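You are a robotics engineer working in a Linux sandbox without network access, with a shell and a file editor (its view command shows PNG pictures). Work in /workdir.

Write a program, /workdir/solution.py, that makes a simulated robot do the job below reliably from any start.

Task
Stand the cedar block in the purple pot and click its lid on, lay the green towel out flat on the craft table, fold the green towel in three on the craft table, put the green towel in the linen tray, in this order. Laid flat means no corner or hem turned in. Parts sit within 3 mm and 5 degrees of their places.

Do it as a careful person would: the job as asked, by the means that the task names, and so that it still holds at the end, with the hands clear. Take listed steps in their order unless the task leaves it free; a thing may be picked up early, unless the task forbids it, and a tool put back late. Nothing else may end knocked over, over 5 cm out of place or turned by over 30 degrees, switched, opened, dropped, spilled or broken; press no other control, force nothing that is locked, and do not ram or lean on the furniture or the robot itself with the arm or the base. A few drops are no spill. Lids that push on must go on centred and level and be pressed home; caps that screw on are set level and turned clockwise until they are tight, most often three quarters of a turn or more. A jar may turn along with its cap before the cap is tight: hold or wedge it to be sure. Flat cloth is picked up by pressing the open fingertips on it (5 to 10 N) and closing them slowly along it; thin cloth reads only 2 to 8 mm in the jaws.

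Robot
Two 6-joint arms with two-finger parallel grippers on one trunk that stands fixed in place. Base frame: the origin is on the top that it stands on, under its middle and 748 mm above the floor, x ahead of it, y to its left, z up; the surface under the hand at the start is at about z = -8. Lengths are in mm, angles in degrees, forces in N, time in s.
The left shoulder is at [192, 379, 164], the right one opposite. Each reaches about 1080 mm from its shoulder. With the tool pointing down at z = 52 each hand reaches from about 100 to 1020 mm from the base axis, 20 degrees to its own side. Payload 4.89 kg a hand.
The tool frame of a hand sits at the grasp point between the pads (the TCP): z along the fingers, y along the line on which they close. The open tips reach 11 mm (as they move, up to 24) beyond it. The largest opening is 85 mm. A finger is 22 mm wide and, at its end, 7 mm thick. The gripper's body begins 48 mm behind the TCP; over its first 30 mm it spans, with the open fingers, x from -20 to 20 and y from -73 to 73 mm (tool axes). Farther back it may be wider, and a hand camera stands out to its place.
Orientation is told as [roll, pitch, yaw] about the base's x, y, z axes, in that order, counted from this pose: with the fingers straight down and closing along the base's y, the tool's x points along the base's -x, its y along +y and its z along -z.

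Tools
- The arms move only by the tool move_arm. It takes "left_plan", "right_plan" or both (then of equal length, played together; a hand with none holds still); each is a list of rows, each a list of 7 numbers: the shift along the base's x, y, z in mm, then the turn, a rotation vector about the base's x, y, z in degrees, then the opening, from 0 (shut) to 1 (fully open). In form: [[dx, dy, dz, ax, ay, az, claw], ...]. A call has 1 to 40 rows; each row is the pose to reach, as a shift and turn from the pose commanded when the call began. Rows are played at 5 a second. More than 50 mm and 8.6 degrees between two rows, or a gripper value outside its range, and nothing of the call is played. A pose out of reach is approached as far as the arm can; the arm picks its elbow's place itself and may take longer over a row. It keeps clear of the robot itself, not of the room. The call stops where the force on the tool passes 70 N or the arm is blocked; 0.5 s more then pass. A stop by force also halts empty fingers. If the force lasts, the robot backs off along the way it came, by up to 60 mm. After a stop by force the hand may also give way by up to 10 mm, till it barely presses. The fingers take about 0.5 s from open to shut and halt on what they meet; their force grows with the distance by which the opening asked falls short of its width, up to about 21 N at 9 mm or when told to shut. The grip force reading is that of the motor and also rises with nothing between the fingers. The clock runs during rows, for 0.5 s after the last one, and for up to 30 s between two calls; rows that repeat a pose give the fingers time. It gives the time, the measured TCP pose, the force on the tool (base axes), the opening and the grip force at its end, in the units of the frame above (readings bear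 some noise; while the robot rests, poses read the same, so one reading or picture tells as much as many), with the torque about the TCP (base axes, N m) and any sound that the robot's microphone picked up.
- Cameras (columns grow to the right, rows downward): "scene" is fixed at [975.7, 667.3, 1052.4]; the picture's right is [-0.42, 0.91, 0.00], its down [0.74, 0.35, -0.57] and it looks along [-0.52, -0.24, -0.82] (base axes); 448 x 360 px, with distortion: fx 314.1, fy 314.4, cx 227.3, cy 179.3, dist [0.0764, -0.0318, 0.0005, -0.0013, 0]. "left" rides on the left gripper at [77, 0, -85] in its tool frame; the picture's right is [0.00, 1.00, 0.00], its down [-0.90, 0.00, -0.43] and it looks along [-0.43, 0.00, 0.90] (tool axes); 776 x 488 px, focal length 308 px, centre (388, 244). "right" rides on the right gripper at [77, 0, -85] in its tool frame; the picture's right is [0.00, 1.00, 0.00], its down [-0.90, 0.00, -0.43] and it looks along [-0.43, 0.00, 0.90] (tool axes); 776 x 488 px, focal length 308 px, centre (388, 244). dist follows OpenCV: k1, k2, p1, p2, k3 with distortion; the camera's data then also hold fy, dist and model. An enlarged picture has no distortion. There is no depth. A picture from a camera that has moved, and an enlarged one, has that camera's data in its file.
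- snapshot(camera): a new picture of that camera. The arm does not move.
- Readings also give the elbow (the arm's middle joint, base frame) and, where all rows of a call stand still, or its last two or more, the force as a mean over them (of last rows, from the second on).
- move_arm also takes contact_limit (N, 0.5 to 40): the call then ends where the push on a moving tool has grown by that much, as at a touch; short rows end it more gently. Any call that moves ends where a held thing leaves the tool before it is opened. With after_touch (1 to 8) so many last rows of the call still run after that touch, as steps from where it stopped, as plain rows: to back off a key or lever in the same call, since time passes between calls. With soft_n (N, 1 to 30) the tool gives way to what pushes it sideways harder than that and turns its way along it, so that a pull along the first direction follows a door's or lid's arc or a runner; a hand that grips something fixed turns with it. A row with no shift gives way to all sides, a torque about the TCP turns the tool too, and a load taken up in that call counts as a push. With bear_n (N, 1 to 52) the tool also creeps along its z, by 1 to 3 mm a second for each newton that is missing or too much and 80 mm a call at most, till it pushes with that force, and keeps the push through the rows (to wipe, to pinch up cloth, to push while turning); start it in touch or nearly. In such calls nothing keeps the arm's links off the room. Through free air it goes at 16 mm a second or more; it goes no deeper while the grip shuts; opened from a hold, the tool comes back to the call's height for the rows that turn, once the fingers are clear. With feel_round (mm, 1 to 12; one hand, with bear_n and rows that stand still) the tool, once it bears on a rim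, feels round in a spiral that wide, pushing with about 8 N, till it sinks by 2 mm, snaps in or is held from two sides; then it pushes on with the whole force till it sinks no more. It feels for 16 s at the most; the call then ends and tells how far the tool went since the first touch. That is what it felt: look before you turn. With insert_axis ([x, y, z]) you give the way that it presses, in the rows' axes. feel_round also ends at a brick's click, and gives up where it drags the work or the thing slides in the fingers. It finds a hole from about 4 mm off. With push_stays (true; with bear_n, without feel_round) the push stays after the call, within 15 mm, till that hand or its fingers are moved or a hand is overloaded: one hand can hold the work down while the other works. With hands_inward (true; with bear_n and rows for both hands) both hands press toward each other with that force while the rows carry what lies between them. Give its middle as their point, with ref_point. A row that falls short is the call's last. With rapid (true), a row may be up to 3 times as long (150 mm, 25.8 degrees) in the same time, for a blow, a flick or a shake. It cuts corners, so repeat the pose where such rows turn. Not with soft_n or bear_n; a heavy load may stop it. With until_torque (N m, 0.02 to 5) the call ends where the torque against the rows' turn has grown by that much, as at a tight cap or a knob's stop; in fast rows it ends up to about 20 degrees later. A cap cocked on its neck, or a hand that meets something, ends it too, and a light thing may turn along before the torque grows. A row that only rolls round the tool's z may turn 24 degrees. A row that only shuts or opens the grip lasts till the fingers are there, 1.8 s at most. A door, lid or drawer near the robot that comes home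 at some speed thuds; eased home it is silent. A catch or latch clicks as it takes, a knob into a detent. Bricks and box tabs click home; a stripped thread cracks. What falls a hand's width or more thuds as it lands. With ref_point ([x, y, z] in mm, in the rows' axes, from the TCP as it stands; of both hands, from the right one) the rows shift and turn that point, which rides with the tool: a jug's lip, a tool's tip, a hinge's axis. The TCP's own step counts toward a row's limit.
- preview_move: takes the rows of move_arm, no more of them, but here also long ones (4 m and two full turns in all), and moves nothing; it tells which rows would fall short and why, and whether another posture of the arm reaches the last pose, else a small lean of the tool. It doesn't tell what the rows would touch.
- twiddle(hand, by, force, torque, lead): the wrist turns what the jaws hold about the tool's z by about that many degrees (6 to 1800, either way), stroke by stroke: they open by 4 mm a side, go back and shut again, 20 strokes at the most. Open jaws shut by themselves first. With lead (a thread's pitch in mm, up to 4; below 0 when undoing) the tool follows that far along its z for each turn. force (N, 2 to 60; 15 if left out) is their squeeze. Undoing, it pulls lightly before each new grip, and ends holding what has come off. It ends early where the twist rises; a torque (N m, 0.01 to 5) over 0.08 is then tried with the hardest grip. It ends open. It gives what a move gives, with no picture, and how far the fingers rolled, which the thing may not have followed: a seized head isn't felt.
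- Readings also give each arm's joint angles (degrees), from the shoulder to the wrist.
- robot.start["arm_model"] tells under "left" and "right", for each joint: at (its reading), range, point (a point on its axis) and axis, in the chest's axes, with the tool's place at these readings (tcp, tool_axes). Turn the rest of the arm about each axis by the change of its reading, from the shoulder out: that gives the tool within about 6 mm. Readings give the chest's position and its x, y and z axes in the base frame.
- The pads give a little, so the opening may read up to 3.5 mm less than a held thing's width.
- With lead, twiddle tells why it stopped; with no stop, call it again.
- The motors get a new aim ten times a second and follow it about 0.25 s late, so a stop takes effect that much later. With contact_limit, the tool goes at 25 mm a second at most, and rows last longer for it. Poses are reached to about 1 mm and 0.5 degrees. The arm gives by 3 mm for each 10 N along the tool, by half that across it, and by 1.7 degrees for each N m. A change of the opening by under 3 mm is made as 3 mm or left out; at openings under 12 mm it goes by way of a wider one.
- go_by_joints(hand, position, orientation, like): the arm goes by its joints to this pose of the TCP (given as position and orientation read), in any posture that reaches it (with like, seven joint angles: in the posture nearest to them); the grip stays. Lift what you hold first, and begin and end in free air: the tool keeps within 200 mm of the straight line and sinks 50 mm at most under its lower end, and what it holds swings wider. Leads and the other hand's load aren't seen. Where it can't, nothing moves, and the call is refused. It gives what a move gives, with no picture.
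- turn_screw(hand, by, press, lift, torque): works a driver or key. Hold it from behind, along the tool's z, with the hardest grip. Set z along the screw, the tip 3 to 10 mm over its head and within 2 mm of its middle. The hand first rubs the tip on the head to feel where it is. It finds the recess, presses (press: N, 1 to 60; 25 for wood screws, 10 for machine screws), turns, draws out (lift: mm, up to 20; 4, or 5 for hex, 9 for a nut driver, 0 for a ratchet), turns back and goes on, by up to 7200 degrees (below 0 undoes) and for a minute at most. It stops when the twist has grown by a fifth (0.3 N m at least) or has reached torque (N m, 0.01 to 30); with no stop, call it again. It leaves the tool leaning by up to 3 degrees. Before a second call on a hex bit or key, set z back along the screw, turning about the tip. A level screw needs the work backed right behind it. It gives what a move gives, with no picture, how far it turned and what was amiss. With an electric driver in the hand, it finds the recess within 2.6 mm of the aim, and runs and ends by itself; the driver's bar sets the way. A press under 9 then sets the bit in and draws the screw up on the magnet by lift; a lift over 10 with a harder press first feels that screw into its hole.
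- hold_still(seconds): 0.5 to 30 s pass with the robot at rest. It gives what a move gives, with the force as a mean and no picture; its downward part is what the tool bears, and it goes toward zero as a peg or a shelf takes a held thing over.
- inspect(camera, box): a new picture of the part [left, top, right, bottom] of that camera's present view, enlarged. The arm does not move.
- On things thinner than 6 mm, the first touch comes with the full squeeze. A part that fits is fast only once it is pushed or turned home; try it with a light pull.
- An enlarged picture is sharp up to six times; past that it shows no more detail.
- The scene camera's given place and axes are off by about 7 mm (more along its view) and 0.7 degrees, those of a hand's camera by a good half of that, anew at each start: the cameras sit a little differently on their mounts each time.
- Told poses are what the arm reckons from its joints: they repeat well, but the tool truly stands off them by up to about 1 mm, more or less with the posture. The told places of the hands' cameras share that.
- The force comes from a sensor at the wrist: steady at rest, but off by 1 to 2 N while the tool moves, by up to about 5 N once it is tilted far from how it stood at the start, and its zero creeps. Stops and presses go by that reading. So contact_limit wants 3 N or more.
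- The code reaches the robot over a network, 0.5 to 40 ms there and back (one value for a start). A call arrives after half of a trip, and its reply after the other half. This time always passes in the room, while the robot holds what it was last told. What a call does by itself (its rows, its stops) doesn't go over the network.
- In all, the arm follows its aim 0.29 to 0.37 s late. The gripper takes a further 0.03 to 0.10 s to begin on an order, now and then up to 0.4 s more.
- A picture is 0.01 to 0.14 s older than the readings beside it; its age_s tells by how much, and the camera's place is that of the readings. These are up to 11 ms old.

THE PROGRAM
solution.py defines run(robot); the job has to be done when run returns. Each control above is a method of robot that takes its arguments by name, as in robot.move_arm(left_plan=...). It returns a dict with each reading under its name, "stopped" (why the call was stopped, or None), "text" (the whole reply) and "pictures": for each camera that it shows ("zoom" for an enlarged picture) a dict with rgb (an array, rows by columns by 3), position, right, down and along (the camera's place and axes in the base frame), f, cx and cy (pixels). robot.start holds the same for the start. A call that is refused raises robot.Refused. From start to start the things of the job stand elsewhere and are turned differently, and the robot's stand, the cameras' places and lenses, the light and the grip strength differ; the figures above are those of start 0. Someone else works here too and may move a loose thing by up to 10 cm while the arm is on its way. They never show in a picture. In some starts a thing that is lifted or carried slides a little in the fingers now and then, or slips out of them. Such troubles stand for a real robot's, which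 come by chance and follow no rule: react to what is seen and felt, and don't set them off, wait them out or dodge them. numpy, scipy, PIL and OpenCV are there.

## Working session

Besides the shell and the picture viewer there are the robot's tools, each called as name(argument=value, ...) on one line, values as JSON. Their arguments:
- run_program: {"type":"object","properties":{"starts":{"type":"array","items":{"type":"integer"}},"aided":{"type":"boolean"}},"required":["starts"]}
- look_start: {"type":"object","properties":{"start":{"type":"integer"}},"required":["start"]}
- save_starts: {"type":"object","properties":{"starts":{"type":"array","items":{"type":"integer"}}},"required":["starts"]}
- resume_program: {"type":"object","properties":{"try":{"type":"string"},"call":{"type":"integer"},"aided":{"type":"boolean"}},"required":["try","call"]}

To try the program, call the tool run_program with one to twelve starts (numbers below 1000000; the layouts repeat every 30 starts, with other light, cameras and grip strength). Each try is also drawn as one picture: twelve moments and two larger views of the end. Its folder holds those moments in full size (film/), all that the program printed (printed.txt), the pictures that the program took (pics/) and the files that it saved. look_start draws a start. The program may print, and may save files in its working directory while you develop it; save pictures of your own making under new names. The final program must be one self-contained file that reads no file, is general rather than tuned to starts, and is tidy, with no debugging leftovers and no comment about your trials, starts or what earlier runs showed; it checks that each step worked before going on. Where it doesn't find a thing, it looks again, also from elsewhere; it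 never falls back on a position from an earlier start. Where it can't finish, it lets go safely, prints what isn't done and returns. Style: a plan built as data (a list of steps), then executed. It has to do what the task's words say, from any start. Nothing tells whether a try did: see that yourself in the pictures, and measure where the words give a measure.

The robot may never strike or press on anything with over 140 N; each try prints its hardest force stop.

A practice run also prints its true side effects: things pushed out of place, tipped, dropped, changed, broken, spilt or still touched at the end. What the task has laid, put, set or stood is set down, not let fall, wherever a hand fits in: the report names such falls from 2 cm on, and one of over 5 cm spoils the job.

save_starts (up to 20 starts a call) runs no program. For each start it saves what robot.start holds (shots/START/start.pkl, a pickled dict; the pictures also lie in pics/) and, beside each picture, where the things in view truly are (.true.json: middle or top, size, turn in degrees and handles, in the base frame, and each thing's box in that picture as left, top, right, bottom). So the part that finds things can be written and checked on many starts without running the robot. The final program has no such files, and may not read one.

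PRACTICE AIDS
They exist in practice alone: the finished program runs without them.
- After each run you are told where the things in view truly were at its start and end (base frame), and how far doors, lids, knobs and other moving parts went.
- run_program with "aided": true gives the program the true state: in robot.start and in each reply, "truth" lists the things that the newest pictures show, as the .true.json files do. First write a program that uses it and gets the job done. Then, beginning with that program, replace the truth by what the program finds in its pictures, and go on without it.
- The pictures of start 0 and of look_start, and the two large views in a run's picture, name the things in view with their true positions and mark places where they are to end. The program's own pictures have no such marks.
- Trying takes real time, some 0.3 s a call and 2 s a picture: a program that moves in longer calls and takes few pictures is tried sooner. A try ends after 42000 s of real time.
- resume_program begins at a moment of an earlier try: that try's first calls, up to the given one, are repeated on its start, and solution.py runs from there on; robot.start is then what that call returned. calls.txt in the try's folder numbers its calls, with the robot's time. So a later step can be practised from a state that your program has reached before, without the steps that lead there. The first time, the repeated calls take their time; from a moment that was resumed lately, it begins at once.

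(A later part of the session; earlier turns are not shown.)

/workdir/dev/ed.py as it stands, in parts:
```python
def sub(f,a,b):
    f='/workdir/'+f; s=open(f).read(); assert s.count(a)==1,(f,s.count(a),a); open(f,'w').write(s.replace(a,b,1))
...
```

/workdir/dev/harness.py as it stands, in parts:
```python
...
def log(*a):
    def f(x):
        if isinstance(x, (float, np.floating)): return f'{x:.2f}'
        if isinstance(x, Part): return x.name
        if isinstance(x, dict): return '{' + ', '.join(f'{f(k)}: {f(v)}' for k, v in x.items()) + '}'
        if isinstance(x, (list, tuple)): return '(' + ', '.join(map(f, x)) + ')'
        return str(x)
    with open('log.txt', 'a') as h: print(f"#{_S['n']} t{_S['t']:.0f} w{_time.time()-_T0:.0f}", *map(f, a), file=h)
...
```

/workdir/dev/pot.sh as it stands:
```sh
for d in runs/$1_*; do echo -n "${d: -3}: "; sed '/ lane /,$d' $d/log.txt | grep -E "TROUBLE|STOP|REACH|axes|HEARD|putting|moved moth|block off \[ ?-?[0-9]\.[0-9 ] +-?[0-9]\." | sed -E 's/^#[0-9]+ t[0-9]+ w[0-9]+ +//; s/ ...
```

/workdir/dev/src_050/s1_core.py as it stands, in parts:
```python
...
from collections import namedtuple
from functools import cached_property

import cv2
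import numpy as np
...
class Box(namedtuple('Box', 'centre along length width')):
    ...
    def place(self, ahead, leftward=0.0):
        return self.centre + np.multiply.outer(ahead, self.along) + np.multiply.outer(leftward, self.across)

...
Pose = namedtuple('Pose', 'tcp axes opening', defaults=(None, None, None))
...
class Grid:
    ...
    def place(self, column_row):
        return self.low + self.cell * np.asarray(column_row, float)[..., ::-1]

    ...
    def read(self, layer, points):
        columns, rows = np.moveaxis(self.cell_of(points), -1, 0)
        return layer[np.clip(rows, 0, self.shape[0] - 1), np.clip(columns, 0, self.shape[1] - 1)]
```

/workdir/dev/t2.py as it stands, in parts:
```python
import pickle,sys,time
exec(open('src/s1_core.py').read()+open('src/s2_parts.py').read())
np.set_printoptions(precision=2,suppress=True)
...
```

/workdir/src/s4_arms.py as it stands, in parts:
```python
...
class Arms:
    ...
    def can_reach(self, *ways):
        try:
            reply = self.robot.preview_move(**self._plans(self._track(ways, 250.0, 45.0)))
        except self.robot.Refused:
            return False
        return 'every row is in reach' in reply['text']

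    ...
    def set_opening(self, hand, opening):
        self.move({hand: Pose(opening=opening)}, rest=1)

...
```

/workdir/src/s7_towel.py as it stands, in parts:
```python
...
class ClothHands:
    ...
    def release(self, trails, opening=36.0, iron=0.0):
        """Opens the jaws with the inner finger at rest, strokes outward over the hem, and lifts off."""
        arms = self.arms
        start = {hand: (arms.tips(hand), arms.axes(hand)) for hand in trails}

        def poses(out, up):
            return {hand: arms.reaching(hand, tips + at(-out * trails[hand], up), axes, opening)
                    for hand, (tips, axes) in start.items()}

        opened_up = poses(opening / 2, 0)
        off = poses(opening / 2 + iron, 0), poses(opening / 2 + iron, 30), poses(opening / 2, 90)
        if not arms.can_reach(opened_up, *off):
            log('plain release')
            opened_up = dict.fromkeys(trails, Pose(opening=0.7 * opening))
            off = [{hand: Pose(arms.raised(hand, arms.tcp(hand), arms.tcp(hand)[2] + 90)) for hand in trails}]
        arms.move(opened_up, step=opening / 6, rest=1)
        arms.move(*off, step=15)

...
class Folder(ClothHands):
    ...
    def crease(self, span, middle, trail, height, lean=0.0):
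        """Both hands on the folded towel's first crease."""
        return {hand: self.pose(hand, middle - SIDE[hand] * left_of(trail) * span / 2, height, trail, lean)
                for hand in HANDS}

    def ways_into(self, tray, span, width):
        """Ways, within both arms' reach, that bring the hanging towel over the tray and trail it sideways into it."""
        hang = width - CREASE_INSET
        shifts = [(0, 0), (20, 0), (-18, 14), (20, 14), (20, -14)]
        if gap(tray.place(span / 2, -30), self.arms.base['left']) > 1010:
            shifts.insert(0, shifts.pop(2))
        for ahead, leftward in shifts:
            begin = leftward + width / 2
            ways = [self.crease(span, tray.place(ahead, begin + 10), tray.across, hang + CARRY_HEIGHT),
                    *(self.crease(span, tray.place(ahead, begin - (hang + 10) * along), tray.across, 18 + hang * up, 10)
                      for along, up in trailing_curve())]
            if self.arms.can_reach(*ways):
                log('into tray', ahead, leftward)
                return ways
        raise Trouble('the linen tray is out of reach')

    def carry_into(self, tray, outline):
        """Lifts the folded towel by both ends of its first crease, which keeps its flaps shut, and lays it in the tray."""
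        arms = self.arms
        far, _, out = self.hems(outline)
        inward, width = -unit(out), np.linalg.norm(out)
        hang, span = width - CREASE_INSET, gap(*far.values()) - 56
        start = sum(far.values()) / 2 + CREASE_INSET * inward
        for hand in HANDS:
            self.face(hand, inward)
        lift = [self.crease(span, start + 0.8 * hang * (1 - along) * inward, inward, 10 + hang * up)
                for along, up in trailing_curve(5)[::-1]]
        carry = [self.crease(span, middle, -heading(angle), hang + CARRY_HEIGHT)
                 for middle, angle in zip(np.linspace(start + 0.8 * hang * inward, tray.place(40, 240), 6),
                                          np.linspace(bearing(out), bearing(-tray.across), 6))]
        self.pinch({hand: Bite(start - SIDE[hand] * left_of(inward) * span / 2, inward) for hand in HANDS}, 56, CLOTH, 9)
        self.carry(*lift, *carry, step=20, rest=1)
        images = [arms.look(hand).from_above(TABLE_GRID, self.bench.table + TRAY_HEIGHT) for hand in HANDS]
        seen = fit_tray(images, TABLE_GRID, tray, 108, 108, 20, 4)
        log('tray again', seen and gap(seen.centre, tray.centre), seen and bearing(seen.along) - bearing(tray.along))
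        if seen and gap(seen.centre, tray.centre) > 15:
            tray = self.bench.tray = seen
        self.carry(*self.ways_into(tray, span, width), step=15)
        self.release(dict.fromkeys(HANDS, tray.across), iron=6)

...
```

View /workdir/view/a.png

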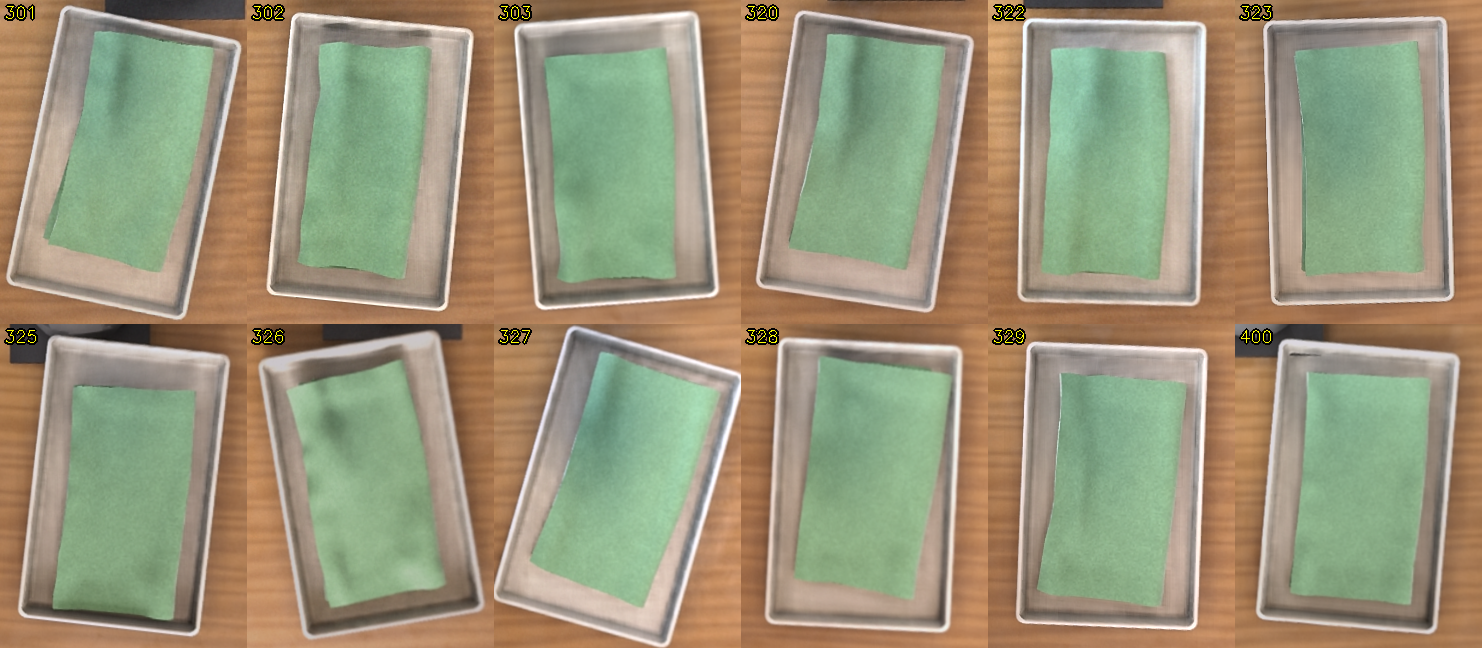

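```bash
cd /workdir; cat > /tmp/e.py <<'EOF'
exec(open('/workdir/dev/ed.py').read())
T='src/s7_towel.py'
sub(T,"Pose(opening=0.7 * opening)","Pose(opening=opening)")
sub(T,"        for ahead, leftward in shifts:\n","        for room_to_open, (ahead, leftward) in product((30, 0), shifts):\n")
sub(T,'''            if self.arms.can_reach(*ways):
                log('into tray', ahead, leftward)
''','''            beyond = tray.place(ahead, begin - hang - 10 - room_to_open)
            if self.arms.can_reach(*ways, *(self.crease(span, beyond, tray.across, up, 10) for up in (18, 110))):
                log('into tray', ahead, leftward, room_to_open)
''')
sub(T,"tray.across), iron=6)","tray.across), opening=40, iron=6)")
sub('src/s1_core.py',"from functools import cached_property\n","from functools import cached_property\nfrom itertools import product\n")
EOF
python3 /tmp/e.py; sh dev/build.sh dev/x.py; sed -n '/def ways_into/,/raise Trouble/p' src/s7_towel.py
```

```text
    def ways_into(self, tray, span, width):
        """Ways, within both arms' reach, that bring the hanging towel over the tray and trail it sideways into it."""
        hang = width - CREASE_INSET
        shifts = [(0, 0), (20, 0), (-18, 14), (20, 14), (20, -14)]
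        if gap(tray.place(span / 2, -30), self.arms.base['left']) > 1010:
            shifts.insert(0, shifts.pop(2))
        for room_to_open, (ahead, leftward) in product((30, 0), shifts):
            begin = leftward + width / 2
            ways = [self.crease(span, tray.place(ahead, begin + 10), tray.across, hang + CARRY_HEIGHT),
                    *(self.crease(span, tray.place(ahead, begin - (hang + 10) * along), tray.across, 18 + hang * up, 10)
                      for along, up in trailing_curve())]
            beyond = tray.place(ahead, begin - hang - 10 - room_to_open)
            if self.arms.can_reach(*ways, *(self.crease(span, beyond, tray.across, up, 10) for up in (18, 110))):
                log('into tray', ahead, leftward, room_to_open)
                return ways
        raise Trouble('the linen tray is out of reach')
```

run_program(starts=[400,317,301,304,305,306,307,308,309,324], aided=true)

```text
start 400: the program ran to its end; ended at 368 s after 225 calls; force stops 0; side effects: none; picture: runs/057_start400/film.png
truly, at the start (base frame, mm): moth guard pot middle [288.0, 413.0, 11.0], turned -108.0 degrees; cedar block middle [290.0, 510.0, 13.0], turned -132.0 degrees; vented lid middle [261.0, 332.0, 10.0], turned -108.0 degrees; green towel middle [356.0, 133.0, 15.0], its own corners [[288.0, 101.0, -5.0], [323.0, 28.0, -5.0], [442.0, 1.0, 13.0], [495.0, 283.0, 5.0]], 34% lying open; linen top [339.0, -274.0, -2.0], turned -95.0 degrees; linen tray middle [339.0, -274.0, 10.0], turned -95.0 degrees
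truly, at the end (base frame, mm): moth guard pot middle [288.0, 413.0, 11.0], turned -108.0 degrees; vented lid middle [288.0, 413.0, 29.0], turned -108.0 degrees; green towel middle [356.0, -270.0, 7.0], its own corners [[494.0, -363.0, 13.0], [210.0, -340.0, 21.0], [213.0, -191.0, 8.0], [505.0, -213.0, 8.0]], 33% lying open; craft table top [351.0, 90.0, -8.0], turned -91.0 degrees; linen top [339.0, -274.0, -2.0], turned -95.0 degrees; linen tray middle [339.0, -274.0, 10.0], turned -95.0 degrees; small yellow t-shirt middle [647.0, 524.0, 24.0], its own corners (two of the hem, then the upper outer ends) [[568.0, 521.0, -6.0], [641.0, 527.0, -6.0], [695.0, 424.0, -7.0], [594.0, 602.0, -7.0]], the middle of its top edge [731.0, 499.0, -3.0], 21% lying open; little grey board middle [288.0, 413.0, -2.0], turned -108.0 degrees
truly, parts that move: bead organiser red lid turns from 0 (shut) to 110 (open) degrees: -0 at the start, -0 to -0 on the way, -0 at the end; bead organiser orange lid turns from 0 (shut) to 110 (open) degrees: -0 at the start, -0 to -0 on the way, -0 at the end
All steps are done.

start 317: the program ran to its end; ended at 341 s after 195 calls; force stops 0; side effects: none; picture: runs/057_start317/film.png
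truly, at the start (base frame, mm): moth guard pot middle [277.0, 421.0, 11.0], turned -100.0 degrees; cedar block middle [291.0, 500.0, 13.0], turned -100.0 degrees; vented lid middle [249.0, 338.0, 10.0], turned 37.0 degrees; green towel middle [353.0, 148.0, 16.0], its own corners [[281.0, 125.0, -5.0], [306.0, 47.0, -5.0], [335.0, 64.0, 26.0], [515.0, 271.0, 12.0]], 28% lying open; craft table top [337.0, 100.0, -8.0], turned -93.0 degrees; linen top [346.0, -267.0, -2.0], turned -85.0 degrees; linen tray middle [346.0, -267.0, 10.0], turned -85.0 degrees
truly, at the end (base frame, mm): moth guard pot middle [276.0, 421.0, 11.0], turned -100.0 degrees; vented lid middle [276.0, 421.0, 29.0], turned 36.0 degrees; green towel middle [344.0, -261.0, 8.0], its own corners [[500.0, -319.0, 25.0], [214.0, -354.0, 11.0], [188.0, -226.0, 8.0], [480.0, -183.0, 7.0]], 34% lying open; craft table top [337.0, 100.0, -8.0], turned -93.0 degrees; linen top [346.0, -267.0, -2.0], turned -85.0 degrees; linen tray middle [346.0, -267.0, 10.0], turned -85.0 degrees; small yellow t-shirt middle [647.0, 524.0, 24.0], its own corners (two of the hem, then the upper outer ends) [[568.0, 524.0, -6.0], [640.0, 528.0, -6.0], [691.0, 423.0, -7.0], [596.0, 604.0, -7.0]], the middle of its top edge [729.0, 497.0, -3.0], 21% lying open; little grey board middle [277.0, 421.0, -2.0], turned -100.0 degrees
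truly, parts that move: bead organiser red lid turns from 0 (shut) to 110 (open) degrees: -0 at the start, -0 to -0 on the way, -0 at the end; bead organiser orange lid turns from 0 (shut) to 110 (open) degrees: -0 at the start, -0 to -0 on the way, -0 at the end; bead organiser yellow lid turns from 0 (shut) to 110 (open) degrees: -0 at the start, -0 to -0 on the way, -0 at the end
All steps are done.

start 301: the program ran to its end; ended at 351 s after 202 calls; force stops 0; side effects: none; picture: runs/057_start301/film.png
truly, at the start (base frame, mm): moth guard pot middle [267.0, 193.0, 18.0], turned -84.0 degrees; cedar block middle [280.0, 297.0, 20.0], turned 67.0 degrees; vented lid middle [275.0, 108.0, 16.0], turned -84.0 degrees; green towel middle [366.0, -86.0, 25.0], its own corners [[299.0, -121.0, 2.0], [334.0, -194.0, 2.0], [333.0, -149.0, 72.0], [502.0, 46.0, 29.0]], 22% lying open; linen top [356.0, -490.0, 5.0], turned -102.0 degrees; linen tray middle [356.0, -490.0, 16.0], turned -102.0 degrees; small yellow t-shirt middle [630.0, 291.0, 30.0], its own corners (two of the hem, then the upper outer ends) [[551.0, 289.0, 0.0], [623.0, 295.0, 0.0], [676.0, 191.0, 0.0], [578.0, 370.0, 0.0]], the middle of its top edge [713.0, 266.0, 4.0], 21% lying open; pink sock roll middle [674.0, 110.0, -107.0], turned 108.0 degrees; little grey board middle [267.0, 193.0, 4.0], turned -84.0 degrees; blue sock roll middle [671.0, 25.0, -107.0], turned 61.0 degrees; bead organiser red lid middle [834.0, 303.0, 44.0], turned to -0.0 degrees (shut 0.0, open 110.0)
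truly, at the end (base frame, mm): moth guard pot middle [267.0, 193.0, 18.0], turned -84.0 degrees; vented lid middle [267.0, 193.0, 35.0], turned -84.0 degrees; green towel middle [346.0, -477.0, 14.0], its own corners [[456.0, -601.0, 41.0], [184.0, -503.0, 32.0], [229.0, -362.0, 14.0], [507.0, -463.0, 18.0]], 34% lying open; craft table top [328.0, -139.0, -1.0], turned -92.0 degrees; linen top [356.0, -490.0, 5.0], turned -102.0 degrees; linen tray middle [356.0, -490.0, 16.0], turned -102.0 degrees; small yellow t-shirt middle [630.0, 291.0, 30.0], its own corners (two of the hem, then the upper outer ends) [[551.0, 289.0, 0.0], [623.0, 295.0, 0.0], [676.0, 191.0, 0.0], [578.0, 370.0, 0.0]], the middle of its top edge [713.0, 266.0, 4.0], 21% lying open; little grey board middle [267.0, 193.0, 4.0], turned -84.0 degrees
truly, parts that move: bead organiser red lid turns from 0 (shut) to 110 (open) degrees: -0 at the start, -0 to -0 on the way, -0 at the end; bead organiser orange lid turns from 0 (shut) to 110 (open) degrees: -0 at the start, -0 to -0 on the way, -0 at the end; bead organiser yellow lid turns from 0 (shut) to 110 (open) degrees: -0 at the start, -0 to -0 on the way, -0 at the end
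All steps are done.

start 304: the program ran to its end; ended at 396 s after 221 calls; force stops 0; side effects: none; picture: runs/057_start304/film.png
truly, at the start (base frame, mm): moth guard pot middle [292.0, 305.0, 18.0], turned -88.0 degrees; cedar block middle [278.0, 396.0, 20.0], turned 145.0 degrees; vented lid middle [295.0, 220.0, 16.0], turned -88.0 degrees; green towel middle [324.0, 55.0, 22.0], its own corners [[259.0, 22.0, 2.0], [302.0, -50.0, 2.0], [333.0, -32.0, 18.0], [453.0, 215.0, 13.0]], 30% lying open; craft table top [337.0, -12.0, -1.0], turned -91.0 degrees; linen top [364.0, -371.0, 5.0], turned -73.0 degrees; small yellow t-shirt middle [631.0, 423.0, 30.0], its own corners (two of the hem, then the upper outer ends) [[552.0, 420.0, 0.0], [625.0, 427.0, 0.0], [679.0, 324.0, 0.0], [578.0, 501.0, 0.0]], the middle of its top edge [715.0, 399.0, 4.0], 21% lying open; little grey board middle [292.0, 305.0, 4.0], turned -88.0 degrees; bead organiser red lid middle [835.0, 439.0, 44.0], turned to -0.0 degrees (shut 0.0, open 110.0); linen tray middle [364.0, -371.0, 16.0], turned -73.0 degrees; beige project tray middle [552.0, -15.0, -128.0], turned -91.0 degrees; bead organiser orange lid middle [874.0, 438.0, 44.0], turned to -0.0 degrees (shut 0.0, open 110.0)
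truly, at the end (base frame, mm): moth guard pot middle [293.0, 305.0, 18.0], turned -89.0 degrees; vented lid middle [293.0, 305.0, 35.0], turned -89.0 degrees; green towel middle [363.0, -371.0, 16.0], its own corners [[531.0, -399.0, 24.0], [259.0, -494.0, 32.0], [203.0, -356.0, 16.0], [480.0, -265.0, 28.0]], 33% lying open; craft table top [337.0, -12.0, -1.0], turned -91.0 degrees; linen top [364.0, -371.0, 5.0], turned -73.0 degrees; linen tray middle [364.0, -371.0, 16.0], turned -73.0 degrees; small yellow t-shirt middle [631.0, 423.0, 30.0], its own corners (two of the hem, then the upper outer ends) [[552.0, 420.0, 0.0], [625.0, 427.0, 0.0], [679.0, 324.0, 0.0], [578.0, 501.0, 0.0]], the middle of its top edge [715.0, 399.0, 4.0], 21% lying open; little grey board middle [292.0, 306.0, 4.0], turned -88.0 degrees
truly, parts that move: bead organiser red lid turns from 0 (shut) to 110 (open) degrees: -0 at the start, -0 to -0 on the way, -0 at the end; bead organiser orange lid turns from 0 (shut) to 110 (open) degrees: -0 at the start, -0 to -0 on the way, -0 at the end; bead organiser yellow lid turns from 0 (shut) to 110 (open) degrees: -0 at the start, -0 to -0 on the way, -0 at the end; bead organiser green lid turns from 0 (shut) to 110 (open) degrees: -0 at the start, -0 to -0 on the way, -0 at the end; bead organiser blue lid turns from 0 (shut) to 110 (open) degrees: -0 at the start, -0 to -0 on the way, -0 at the end
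All steps are done.

start 305: the program ran to its end; ended at 361 s after 206 calls; force stops 0; side effects: none; picture: runs/057_start305/film.png
truly, at the start (base frame, mm): moth guard pot middle [288.0, 255.0, 16.0], turned -67.0 degrees; cedar block middle [257.0, 329.0, 18.0], turned -67.0 degrees; vented lid middle [308.0, 179.0, 15.0], turned 29.0 degrees; green towel middle [319.0, -38.0, 20.0], its own corners [[251.0, -70.0, 0.0], [289.0, -143.0, 0.0], [410.0, -160.0, 14.0], [443.0, 124.0, 13.0]], 33% lying open; craft table top [348.0, -76.0, -3.0], turned -91.0 degrees; linen top [402.0, -418.0, 3.0], turned -91.0 degrees; small yellow t-shirt middle [640.0, 361.0, 29.0], its own corners (two of the hem, then the upper outer ends) [[561.0, 357.0, -1.0], [633.0, 364.0, -1.0], [688.0, 261.0, -2.0], [586.0, 438.0, -2.0]], the middle of its top edge [723.0, 337.0, 2.0], 21% lying open; little grey board middle [288.0, 255.0, 3.0], turned -67.0 degrees; linen tray middle [402.0, -418.0, 15.0], turned -91.0 degrees; bead organiser red lid middle [843.0, 377.0, 43.0], turned to -0.0 degrees (shut 0.0, open 110.0)
truly, at the end (base frame, mm): moth guard pot middle [289.0, 256.0, 16.0], turned -67.0 degrees; vented lid middle [289.0, 256.0, 34.0], turned 29.0 degrees; green towel middle [408.0, -417.0, 13.0], its own corners [[543.0, -520.0, 17.0], [258.0, -481.0, 6.0], [264.0, -349.0, 12.0], [554.0, -365.0, 12.0]], 35% lying open; craft table top [348.0, -76.0, -3.0], turned -91.0 degrees; linen top [402.0, -418.0, 3.0], turned -91.0 degrees; linen tray middle [402.0, -418.0, 15.0], turned -91.0 degrees; small yellow t-shirt middle [640.0, 361.0, 29.0], its own corners (two of the hem, then the upper outer ends) [[561.0, 357.0, -1.0],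 [633.0, 364.0, -1.0], [688.0, 261.0, -2.0], [586.0, 438.0, -2.0]], the middle of its top edge [723.0, 337.0, 2.0], 21% lying open; little grey board middle [288.0, 256.0, 3.0], turned -67.0 degrees
truly, parts that move: bead organiser red lid turns from 0 (shut) to 110 (open) degrees: -0 at the start, -0 to -0 on the way, -0 at the end; bead organiser orange lid turns from 0 (shut) to 110 (open) degrees: -0 at the start, -0 to -0 on the way, -0 at the end; bead organiser yellow lid turns from 0 (shut) to 110 (open) degrees: -0 at the start, -0 to -0 on the way, -0 at the end; bead organiser green lid turns from 0 (shut) to 110 (open) degrees: -0 at the start, -0 to -0 on the way, -0 at the end; bead organiser blue lid turns from 0 (shut) to 110 (open) degrees: -0 at the start, -0 to -0 on the way, -0 at the end
All steps are done.

start 306: the program ran to its end; ended at 407 s after 250 calls; force stops 0; side effects: none; picture: runs/057_start306/film.png
truly, at the start (base frame, mm): moth guard pot middle [238.0, 321.0, 11.0], turned -79.0 degrees; cedar block middle [194.0, 405.0, 13.0], turned 12.0 degrees; vented lid middle [254.0, 238.0, 10.0], turned -79.0 degrees; green towel middle [351.0, 89.0, 14.0], its own corners [[285.0, 50.0, -5.0], [331.0, -19.0, -5.0], [451.0, -25.0, 20.0], [466.0, 258.0, 8.0]], 34% lying open; linen top [422.0, -323.0, -2.0], turned -80.0 degrees; linen tray middle [422.0, -323.0, 10.0], turned -80.0 degrees; sock organiser middle [535.0, 29.0, -119.0], turned -86.0 degrees
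truly, at the end (base frame, mm): moth guard pot middle [239.0, 322.0, 11.0], turned -79.0 degrees; vented lid middle [239.0, 322.0, 29.0], turned -79.0 degrees; green towel middle [424.0, -327.0, 9.0], its own corners [[582.0, -381.0, 18.0], [294.0, -430.0, 15.0], [267.0, -289.0, 10.0], [553.0, -235.0, 15.0]], 33% lying open; craft table top [321.0, 15.0, -8.0], turned -86.0 degrees; linen top [422.0, -323.0, -2.0], turned -80.0 degrees; linen tray middle [422.0, -323.0, 10.0], turned -80.0 degrees; small yellow t-shirt middle [579.0, 472.0, 24.0], its own corners (two of the hem, then the upper outer ends) [[500.0, 462.0, -6.0], [572.0, 475.0, -6.0], [635.0, 377.0, -7.0], [519.0, 545.0, -7.0]], the middle of its top edge [664.0, 455.0, -3.0], 21% lying open
truly, parts that move: bead organiser red lid turns from 0 (shut) to 110 (open) degrees: -0 at the start, -0 to -0 on the way, -0 at the end; bead organiser orange lid turns from 0 (shut) to 110 (open) degrees: -0 at the start, -0 to -0 on the way, -0 at the end; bead organiser yellow lid turns from 0 (shut) to 110 (open) degrees: -0 at the start, -0 to -0 on the way, -0 at the end
All steps are done.

start 307: the program ran to its end; ended at 675 s after 344 calls; force stops 0; side effects: none; picture: runs/057_start307/film.png
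truly, at the start (base frame, mm): moth guard pot middle [284.0, 289.0, 13.0], turned -96.0 degrees; cedar block middle [293.0, 368.0, 15.0], turned -96.0 degrees; vented lid middle [275.0, 204.0, 12.0], turned -96.0 degrees; green towel middle [401.0, 43.0, 19.0], its own corners [[333.0, 5.0, -3.0], [376.0, -70.0, -3.0], [363.0, -36.0, 52.0], [488.0, 208.0, 12.0]], 24% lying open; linen top [322.0, -397.0, 0.0], turned -95.0 degrees; small yellow t-shirt middle [662.0, 368.0, 26.0], its own corners (two of the hem, then the upper outer ends) [[583.0, 374.0, -5.0], [656.0, 373.0, -5.0], [699.0, 264.0, -5.0], [617.0, 451.0, -5.0]], the middle of its top edge [743.0, 336.0, -1.0], 21% lying open; bead organiser red lid middle [866.0, 362.0, 40.0], turned to -0.0 degrees (shut 0.0, open 110.0); bead organiser orange lid middle [906.0, 358.0, 40.0], turned to -0.0 degrees (shut 0.0, open 110.0); bead organiser yellow lid middle [945.0, 353.0, 40.0], turned to -0.0 degrees (shut 0.0, open 110.0); white sock roll middle [700.0, 269.0, -112.0], turned 150.0 degrees; bead organiser middle [965.0, 352.0, 26.0], turned -7.0 degrees; bead organiser green lid middle [984.0, 348.0, 40.0], turned to -0.0 degrees (shut 0.0, open 110.0); linen tray middle [322.0, -397.0, 12.0], turned -95.0 degrees
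truly, at the end (base frame, mm): moth guard pot middle [284.0, 289.0, 13.0], turned -96.0 degrees; vented lid middle [284.0, 289.0, 31.0], turned -96.0 degrees; green towel middle [318.0, -401.0, 12.0], its own corners [[177.0, -470.0, 23.0], [454.0, -500.0, 27.0], [472.0, -355.0, 8.0], [178.0, -322.0, 16.0]], 33% lying open; craft table top [323.0, -33.0, -6.0], turned -97.0 degrees; linen top [322.0, -397.0, 0.0], turned -95.0 degrees; linen tray middle [322.0, -397.0, 12.0], turned -95.0 degrees; small yellow t-shirt middle [662.0, 368.0, 26.0], its own corners (two of the hem, then the upper outer ends) [[583.0, 374.0, -5.0], [656.0, 373.0, -5.0], [699.0, 264.0, -5.0], [617.0, 451.0, -5.0]], the middle of its top edge [743.0, 336.0, -1.0], 21% lying open; little grey board middle [284.0, 289.0, 0.0], turned -96.0 degrees
truly, parts that move: bead organiser red lid turns from 0 (shut) to 110 (open) degrees: -0 at the start, -0 to -0 on the way, -0 at the end; bead organiser orange lid turns from 0 (shut) to 110 (open) degrees: -0 at the start, -0 to -0 on the way, -0 at the end; bead organiser yellow lid turns from 0 (shut) to 110 (open) degrees: -0 at the start, -0 to -0 on the way, -0 at the end; bead organiser green lid turns from 0 (shut) to 110 (open) degrees: -0 at the start, -0 to -0 on the way, -0 at the end
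lay the towel out flat: the corner next to the held one was not found
lay the towel out flat: what was held slipped from the fingers
All steps are done.

start 308: the program ran to its end; ended at 326 s after 187 calls; force stops 0; side effects: none; picture: runs/057_start308/film.png
truly, at the start (base frame, mm): moth guard pot middle [301.0, 300.0, 12.0], turned 160.0 degrees; cedar block middle [331.0, 378.0, 14.0], turned -101.0 degrees; vented lid middle [300.0, 216.0, 11.0], turned -101.0 degrees; green towel middle [379.0, 53.0, 16.0], its own corners [[302.0, 38.0, -4.0], [323.0, -43.0, -4.0], [424.0, -93.0, 22.0], [554.0, 159.0, 9.0]], 34% lying open; craft table top [330.0, -20.0, -7.0], turned -96.0 degrees; linen top [335.0, -395.0, -1.0], turned -86.0 degrees; small yellow t-shirt middle [664.0, 385.0, 25.0], its own corners (two of the hem, then the upper outer ends) [[585.0, 389.0, -5.0], [657.0, 389.0, -5.0], [702.0, 282.0, -6.0], [618.0, 467.0, -6.0]], the middle of its top edge [745.0, 353.0, -2.0], 21% lying open; little grey board middle [316.0, 300.0, -1.0], turned -101.0 degrees; bead organiser red lid middle [868.0, 382.0, 39.0], turned to -0.0 degrees (shut 0.0, open 110.0); bead organiser orange lid middle [907.0, 377.0, 39.0], turned to -0.0 degrees (shut 0.0, open 110.0); linen tray middle [335.0, -395.0, 11.0], turned -86.0 degrees; bead organiser yellow lid middle [947.0, 373.0, 39.0], turned to -0.0 degrees (shut 0.0, open 110.0)
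truly, at the end (base frame, mm): moth guard pot middle [301.0, 300.0, 12.0], turned 160.0 degrees; vented lid middle [301.0, 300.0, 30.0], turned -101.0 degrees; green towel middle [339.0, -393.0, 9.0], its own corners [[483.0, -479.0, 22.0], [194.0, -468.0, 26.0], [194.0, -322.0, 8.0], [486.0, -332.0, 12.0]], 33% lying open; craft table top [330.0, -20.0, -7.0], turned -96.0 degrees; linen top [335.0, -395.0, -1.0], turned -86.0 degrees; linen tray middle [335.0, -395.0, 11.0], turned -86.0 degrees; small yellow t-shirt middle [664.0, 385.0, 25.0], its own corners (two of the hem, then the upper outer ends) [[585.0, 389.0, -5.0], [657.0, 389.0, -5.0], [702.0, 282.0, -6.0], [618.0, 467.0, -6.0]], the middle of its top edge [745.0, 353.0, -2.0], 21% lying open; little grey board middle [316.0, 300.0, -1.0], turned -101.0 degrees
truly, parts that move: bead organiser red lid turns from 0 (shut) to 110 (open) degrees: -0 at the start, -0 to -0 on the way, -0 at the end; bead organiser orange lid turns from 0 (shut) to 110 (open) degrees: -0 at the start, -0 to -0 on the way, -0 at the end; bead organiser yellow lid turns from 0 (shut) to 110 (open) degrees: -0 at the start, -0 to -0 on the way, -0 at the end; bead organiser green lid turns from 0 (shut) to 110 (open) degrees: -0 at the start, -0 to -0 on the way, -0 at the end; bead organiser blue lid turns from 0 (shut) to 110 (open) degrees: -0 at the start, -0 to -0 on the way, -0 at the end
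All steps are done.

start 309: the program ran to its end; ended at 336 s after 195 calls; force stops 0; side effects: none; picture: runs/057_start309/film.png
truly, at the start (base frame, mm): moth guard pot middle [277.0, 270.0, 13.0], turned -89.0 degrees; cedar block middle [276.0, 350.0, 15.0], turned -89.0 degrees; vented lid middle [279.0, 185.0, 11.0], turned -89.0 degrees; green towel middle [308.0, 27.0, 16.0], its own corners [[242.0, -3.0, -3.0], [273.0, -77.0, -3.0], [296.0, -77.0, 18.0], [393.0, 185.0, 27.0]], 26% lying open; craft table top [311.0, -65.0, -6.0], turned -95.0 degrees; linen top [362.0, -417.0, 0.0], turned -105.0 degrees; small yellow t-shirt middle [633.0, 350.0, 26.0], its own corners (two of the hem, then the upper outer ends) [[554.0, 352.0, -5.0], [627.0, 355.0, -5.0], [674.0, 248.0, -5.0], [585.0, 431.0, -5.0]], the middle of its top edge [715.0, 321.0, -1.0], 21% lying open; bead organiser red lid middle [837.0, 353.0, 40.0], turned to -0.0 degrees (shut 0.0, open 110.0); bead organiser orange lid middle [876.0, 350.0, 40.0], turned to -0.0 degrees (shut 0.0, open 110.0); bead organiser yellow lid middle [916.0, 347.0, 40.0], turned to -0.0 degrees (shut 0.0, open 110.0); little grey board middle [277.0, 270.0, -1.0], turned -89.0 degrees
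truly, at the end (base frame, mm): moth guard pot middle [281.0, 271.0, 13.0], turned -87.0 degrees; vented lid middle [281.0, 271.0, 30.0], turned -87.0 degrees; green towel middle [363.0, -425.0, 11.0], its own corners [[482.0, -539.0, 16.0], [206.0, -460.0, 15.0], [238.0, -324.0, 12.0], [519.0, -411.0, 24.0]], 32% lying open; craft table top [311.0, -65.0, -6.0], turned -95.0 degrees; linen top [362.0, -417.0, 0.0], turned -105.0 degrees; linen tray middle [362.0, -417.0, 11.0], turned -105.0 degrees; small yellow t-shirt middle [633.0, 350.0, 26.0], its own corners (two of the hem, then the upper outer ends) [[554.0, 352.0, -5.0], [627.0, 355.0, -5.0], [674.0, 248.0, -5.0], [585.0, 431.0, -5.0]], the middle of its top edge [715.0, 321.0, -1.0], 21% lying open; little grey board middle [282.0, 271.0, -1.0], turned -87.0 degrees
truly, parts that move: bead organiser red lid turns from 0 (shut) to 110 (open) degrees: -0 at the start, -0 to -0 on the way, -0 at the end; bead organiser orange lid turns from 0 (shut) to 110 (open) degrees: -0 at the start, -0 to -0 on the way, -0 at the end; bead organiser yellow lid turns from 0 (shut) to 110 (open) degrees: -0 at the start, -0 to -0 on the way, -0 at the end; bead organiser green lid turns from 0 (shut) to 110 (open) degrees: -0 at the start, -0 to -0 on the way, -0 at the end; bead organiser blue lid turns from 0 (shut) to 110 (open) degrees: -0 at the start, -0 to -0 on the way, -0 at the end; bead organiser purple lid turns from 0 (shut) to 110 (open) degrees: -0 at the start, -0 to -0 on the way, -0 at the end
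All steps are done.

start 324: the program ran to its end; ended at 348 s after 201 calls; force stops 0; side effects: none; picture: runs/057_start324/film.png
truly, at the start (base frame, mm): moth guard pot middle [276.0, 284.0, 16.0], turned -105.0 degrees; cedar block middle [284.0, 373.0, 18.0], turned 148.0 degrees; vented lid middle [254.0, 201.0, 15.0], turned -105.0 degrees; green towel middle [331.0, -3.0, 21.0], its own corners [[267.0, -49.0, 0.0], [323.0, -116.0, 0.0], [346.0, -97.0, 20.0], [413.0, 150.0, 3.0]], 23% lying open; craft table top [346.0, -34.0, -3.0], turned -93.0 degrees; linen top [411.0, -378.0, 3.0], turned -88.0 degrees; small yellow t-shirt middle [659.0, 388.0, 29.0], its own corners (two of the hem, then the upper outer ends) [[580.0, 388.0, -1.0], [652.0, 392.0, -1.0], [702.0, 287.0, -2.0], [609.0, 468.0, -2.0]], the middle of its top edge [741.0, 361.0, 2.0], 21% lying open; bead organiser red lid middle [863.0, 395.0, 43.0], turned to -0.0 degrees (shut 0.0, open 110.0); bead organiser orange lid middle [902.0, 393.0, 43.0], turned to -0.0 degrees (shut 0.0, open 110.0); bead organiser yellow lid middle [942.0, 391.0, 43.0], turned to -0.0 degrees (shut 0.0, open 110.0); bead organiser middle [962.0, 391.0, 29.0], turned -3.0 degrees; bead organiser green lid middle [982.0, 388.0, 43.0], turned to -0.0 degrees (shut 0.0, open 110.0); linen tray middle [411.0, -378.0, 15.0], turned -88.0 degrees; bead organiser blue lid middle [1021.0, 386.0, 43.0], turned to -0.0 degrees (shut 0.0, open 110.0); knitted square middle [963.0, 554.0, 20.0], its own corners [[871.0, 465.0, 21.0], [1048.0, 462.0, 20.0], [1052.0, 639.0, 20.0], [875.0, 642.0, 20.0]], 100% lying open; bead organiser purple lid middle [1061.0, 384.0, 43.0], turned to -0.0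 degrees (shut 0.0, open 110.0)
truly, at the end (base frame, mm): moth guard pot middle [276.0, 284.0, 16.0], turned -105.0 degrees; vented lid middle [276.0, 284.0, 34.0], turned -105.0 degrees; green towel middle [416.0, -375.0, 13.0], its own corners [[557.0, -466.0, 27.0], [272.0, -451.0, 28.0], [273.0, -300.0, 12.0], [566.0, -314.0, 12.0]], 33% lying open; craft table top [346.0, -34.0, -3.0], turned -93.0 degrees; linen top [411.0, -378.0, 3.0], turned -88.0 degrees; linen tray middle [411.0, -378.0, 15.0], turned -88.0 degrees; small yellow t-shirt middle [659.0, 388.0, 29.0], its own corners (two of the hem, then the upper outer ends) [[580.0, 388.0, -1.0], [652.0, 392.0, -1.0], [702.0, 287.0, -2.0], [609.0, 468.0, -2.0]], the middle of its top edge [741.0, 361.0, 2.0], 21% lying open; little grey board middle [276.0, 284.0, 3.0], turned -105.0 degrees
truly, parts that move: bead organiser red lid turns from 0 (shut) to 110 (open) degrees: -0 at the start, -0 to -0 on the way, -0 at the end; bead organiser orange lid turns from 0 (shut) to 110 (open) degrees: -0 at the start, -0 to -0 on the way, -0 at the end; bead organiser yellow lid turns from 0 (shut) to 110 (open) degrees: -0 at the start, -0 to -0 on the way, -0 at the end; bead organiser green lid turns from 0 (shut) to 110 (open) degrees: -0 at the start, -0 to -0 on the way, -0 at the end; bead organiser blue lid turns from 0 (shut) to 110 (open) degrees: -0 at the start, -0 to -0 on the way, -0 at the end; bead organiser purple lid turns from 0 (shut) to 110 (open) degrees: -0 at the start, -0 to -0 on the way, -0 at the end
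All steps are done.
```

```bash
cd /workdir; n=$(ls runs | tail -1 | cut -c1-3); sh dev/sum.sh $n; sh dev/pot.sh $n; grep -H "plain\|into tray\|stowed" runs/${n}_*/log.txt | sed -E 's/.*start([0-9]+).*w[0-9]+ /\1 /'
```

```text
== 301 [ 426. -130.], [1. 0.]
   |LAY [0.22] p7.6 p6.1 s550 p2.7 s257 [0.99] f8 |F1 p7.2/6.5 [0.68] f8 |F2 p6.5/6.5 [0.35] f8 |STOW [0.35] p9.5/12.2 [0.34] f8
== 304 [426. -10.], [1. 0.]
   |LAY [0.30] p3.2 p4.8 s568 p2.8 s254 [1.00] f12 p6.8/4.4 [1.00] f6 |F1 p3.6/4.0 [0.68] f9 |F2 p4.4/4.4 [0.34] f11 |STOW [0.34] p12.0/10.4 [0.33] f10
== 305 [434. -80.], [1. 0.]
   |LAY [0.33] p4.4 p4.8 s569 p4.0 s261 [1.00] f9 |F1 p4.0/7.6 [0.69] f8 |F2 p4.8/4.8 [0.34] f10 |STOW [0.34] p9.6/9.2 [0.35] f12
== 306 [426. 20.], [1. 0.1]
   |LAY [0.34] p4.1 p4.3 s572 p4.1 s262 [0.99] f14 p3.2/2.7 [0.99] f11 |F1 p3.5/5.7 [0.69] f6 |F2 p4.3/4.9 [0.34] f9 |STOW [0.34] p13.2/15.9 [0.33] f14
== 307 [426. -60.], [ 1. -0.1]
   |LAY [0.24] p12.9 p6.4 s558 
   !#137 lay the towel out flat the corner next to the held one was not found
   |LAY [0.43] p6.4 p3.1 s573 p6.4 s572 p4.5 
   !#198 lay the towel out flat what was held slipped from the fingers
   |LAY [0.45] p8.1 p4.8 s539 p5.6 s572 p4.8 s246 [0.94] f50 p5.9/6.7 [1.00] f6 |F1 p8.4/6.4 [0.68] f8 |F2 p4.8/8.1 [0.35] f10 |STOW [0.35] p11.5/11.5 [0.33] f11
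== 308 [418. -40.], [1. 0.]
   |LAY [0.34] p3.6 p6.0 s571 p3.2 s252 [1.00] f12 |F1 p4.8/4.4 [0.69] f10 |F2 p4.0/4.4 [0.35] f11 |STOW [0.35] p10.8/11.2 [0.33] f10
== 309 [410. -50.], [1. 0.]
   |LAY [0.26] p7.6 p6.5 s510 p3.2 s241 s244 [0.99] f11 |F1 p4.4/5.1 [0.69] f8 |F2 p4.0/4.4 [0.34] f11 |STOW [0.34] p13.7/10.1 [0.32] f14
== 317 [426. 90.], [1. 0.]
   |LAY [0.28] p6.4 p6.0 s571 p3.6 s265 [1.00] f7 |F1 p5.6/4.4 [0.68] f14 |F2 p4.4/4.8 [0.35] f10 |STOW [0.35] p11.2/8.8 [0.34] f9
== 324 [434. -50.], [1. 0.]
   |LAY [0.23] p3.9 p4.8 s570 p3.9 s262 [1.00] f12 |F1 p4.5/4.8 [0.69] f9 |F2 p4.8/6.4 [0.34] f8 |STOW [0.34] p17.9/12.3 [0.33] f7
== 400 [434. 80.], [1. 0.]
   |LAY [0.34] p3.9 p6.0 s569 p4.5 s267 [0.99] f13 p4.5/4.5 [1.00] f8 |F1 p6.3/5.7 [0.69] f7 |F2 p5.7/4.5 [0.34] f10 |STOW [0.34] p17.1/12.3 [0.33] f11
301: B -85 0; [ 1.9 -7.7 8. ];B -85 0; [ 0.2 -0.6 8. ]; [ 0.2 -0.7 8. ];L -85 0;HEARD snap; {block: ([0. 0. 6.], 0), lid: ([ 0. 0. 18.], 0)}
304: B -85 0; [0.6 3. 8. ];B -85 0; [ 0.5 -0.3 8. ];L -85 0;moved pot [292. 305. 18.] [293. 306. 17.] 0;HEARD snap; {block: ([ 0. -1. 7.], 0), lid: ([ 0. -1. 18.], 0)}
305: B -85 0; [-0.1 -3.3 8. ];B -85 0; [ 0.7 -0.5 8. ];L -85 0;HEARD snap; {block: ([1. 0. 6.], 0), lid: ([ 1. 1. 17.], 0)}
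306: B -45 16; [ 2.8 -2. 8. ];B -85 0; [ 1.3 -0. 8. ];B -85 0; [ 0.5 -0.3 8. ]; [ 0.6 -0.3 8. ];L -85 0;HEARD snap; {block: ([1. 0. 7.], 0), lid: ([ 1. 1. 19.], 0)}
307: B -85 0; [ 1.7 -7.1 8. ];B -85 0; [-1. -0.3 8. ]; [-1. -0.4 8. ];L -85 0;HEARD snap; {block: ([-1. 0. 6.], 0), lid: ([ 0. 1. 17.], 0)}
308: B -85 0; [-0.2 0. 8. ];L -85 0;HEARD snap; {block: ([0. 0. 6.], 0), lid: ([ 0. 0. 19.], 0)}
309: B -85 0; [ 0.5 -0.6 8. ];L -85 0;HEARD snap; {block: ([-3. 0. 6.], 0), lid: ([ 0. 0. 17.], 0)}
317: B -85 8; [-1. -0.2 8. ];L -85 0;HEARD snap; {block: ([-1. 0. 6.], 0), lid: ([ 0. 1. 18.], 0)}
324: B -85 0; [-0. -1.9 8. ];B -85 0; [-0.3 0.2 8. ]; [-0.3 0.1 8. ];L -85 0;HEARD snap; {block: ([0. 2. 6.], 0), lid: ([ 0. 1. 17.], 0)}
400: B -85 16; [0.6 0.1 8. ];L -85 0;HEARD snap; {block: ([0. 0. 6.], 0), lid: ([ 1. 1. 18.], 0)}
301 into tray -18 14 30
301 stowed ((124, -90), (143, 66), (-153, 108), (-168, -48))
304 into tray 0 0 30
304 stowed ((151, -75), (147, 79), (-154, 71), (-141, -86))
305 into tray 0 0 30
305 stowed ((141, -97), (159, 74), (-138, 86), (-144, -66))
306 into tray 0 0 30
306 stowed ((148, -85), (150, 69), (-149, 68), (-146, -81))
307 into tray 0 0 30
307 stowed ((143, -92), (144, 65), (-152, 70), (-142, -86))
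308 into tray 0 0 30
308 stowed ((140, -93), (159, 61), (-140, 95), (-151, -63))
309 into tray 0 0 30
309 stowed ((149, -86), (155, 63), (-146, 69), (-138, -82))
317 into tray 0 0 30
317 stowed ((151, -64), (145, 90), (-154, 81), (-139, -73))
324 into tray 0 0 30
324 stowed ((142, -93), (155, 67), (-141, 90), (-147, -67))
400 into tray 20 0 30
400 stowed ((159, -75), (166, 77), (-135, 82), (-126, -75))
```

```bash
cd /workdir && ls src dev && grep -i moved runs/057_start309/log.txt | head; python3 dev/final.py; wc solution.py
```

```text
dev:
base.py
build.sh
ed.py
expo.pkl
final.py
final_038.py
final_050.py
harness.py
held.pkl
last.sh
lg.sh
lib.py
mont.py
p1.py
p2.py
p3.py
p4.py
p5.py
p6.py
p7.py
p8.py
p9.py
pot.sh
q1.py
q2.py
q3.py
q4.py
q5.py
q6.py
q7.py
q8.pkl
q8.py
q9.py
r1.py
r2.py
r3.py
r4.py
r5.py
r6.py
s7_old.py
s7_onehand.py
src_020
src_038
src_048
src_050
st.py
sum.sh
surveys.pkl
sv.py
t1.py
t2.py
t3.py
t4.py
tv.py
w.py
x.py
xp.py
xs.py
xt.py
y.py
z.py

src:
s1_core.py
s2_parts.py
s3_cloth.py
s4_arms.py
s5_scene.py
s6_pot.py
s7_towel.py
s9_plan.py
#39 t53 w46       moved cedar block [276. 350.  15.] [275. 350.  49.] 0
#40 t56 w49       moved cedar block [275. 350.  49.] [282. 213.  49.] 1
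#42 t58 w52       moved cedar block [282. 213.  49.] [277. 270.  48.] 0
#43 t61 w54       moved cedar block [277. 270.  48.] [277. 269.  24.] 0
#44 t62 w55       moved cedar block [277. 269.  24.] [277. 269.  19.] 0
#62 t85 w76       moved vented lid [279. 185.  11.] [279. 184.  52.] 0
#63 t86 w78       moved vented lid [279. 184.  52.] [284. 199.  52.] 0
#65 t88 w81       moved vented lid [284. 199.  52.] [277. 270.  53.] 0
#66 t91 w85       moved vented lid [277. 270.  53.] [277. 270.  32.] 1
#77 t110 w101       moved cedar block [277. 269.  19.] [278. 271.  19.] 0
once only: []
1693 lines; longest 128
 1692  9791 83716 solution.py
```

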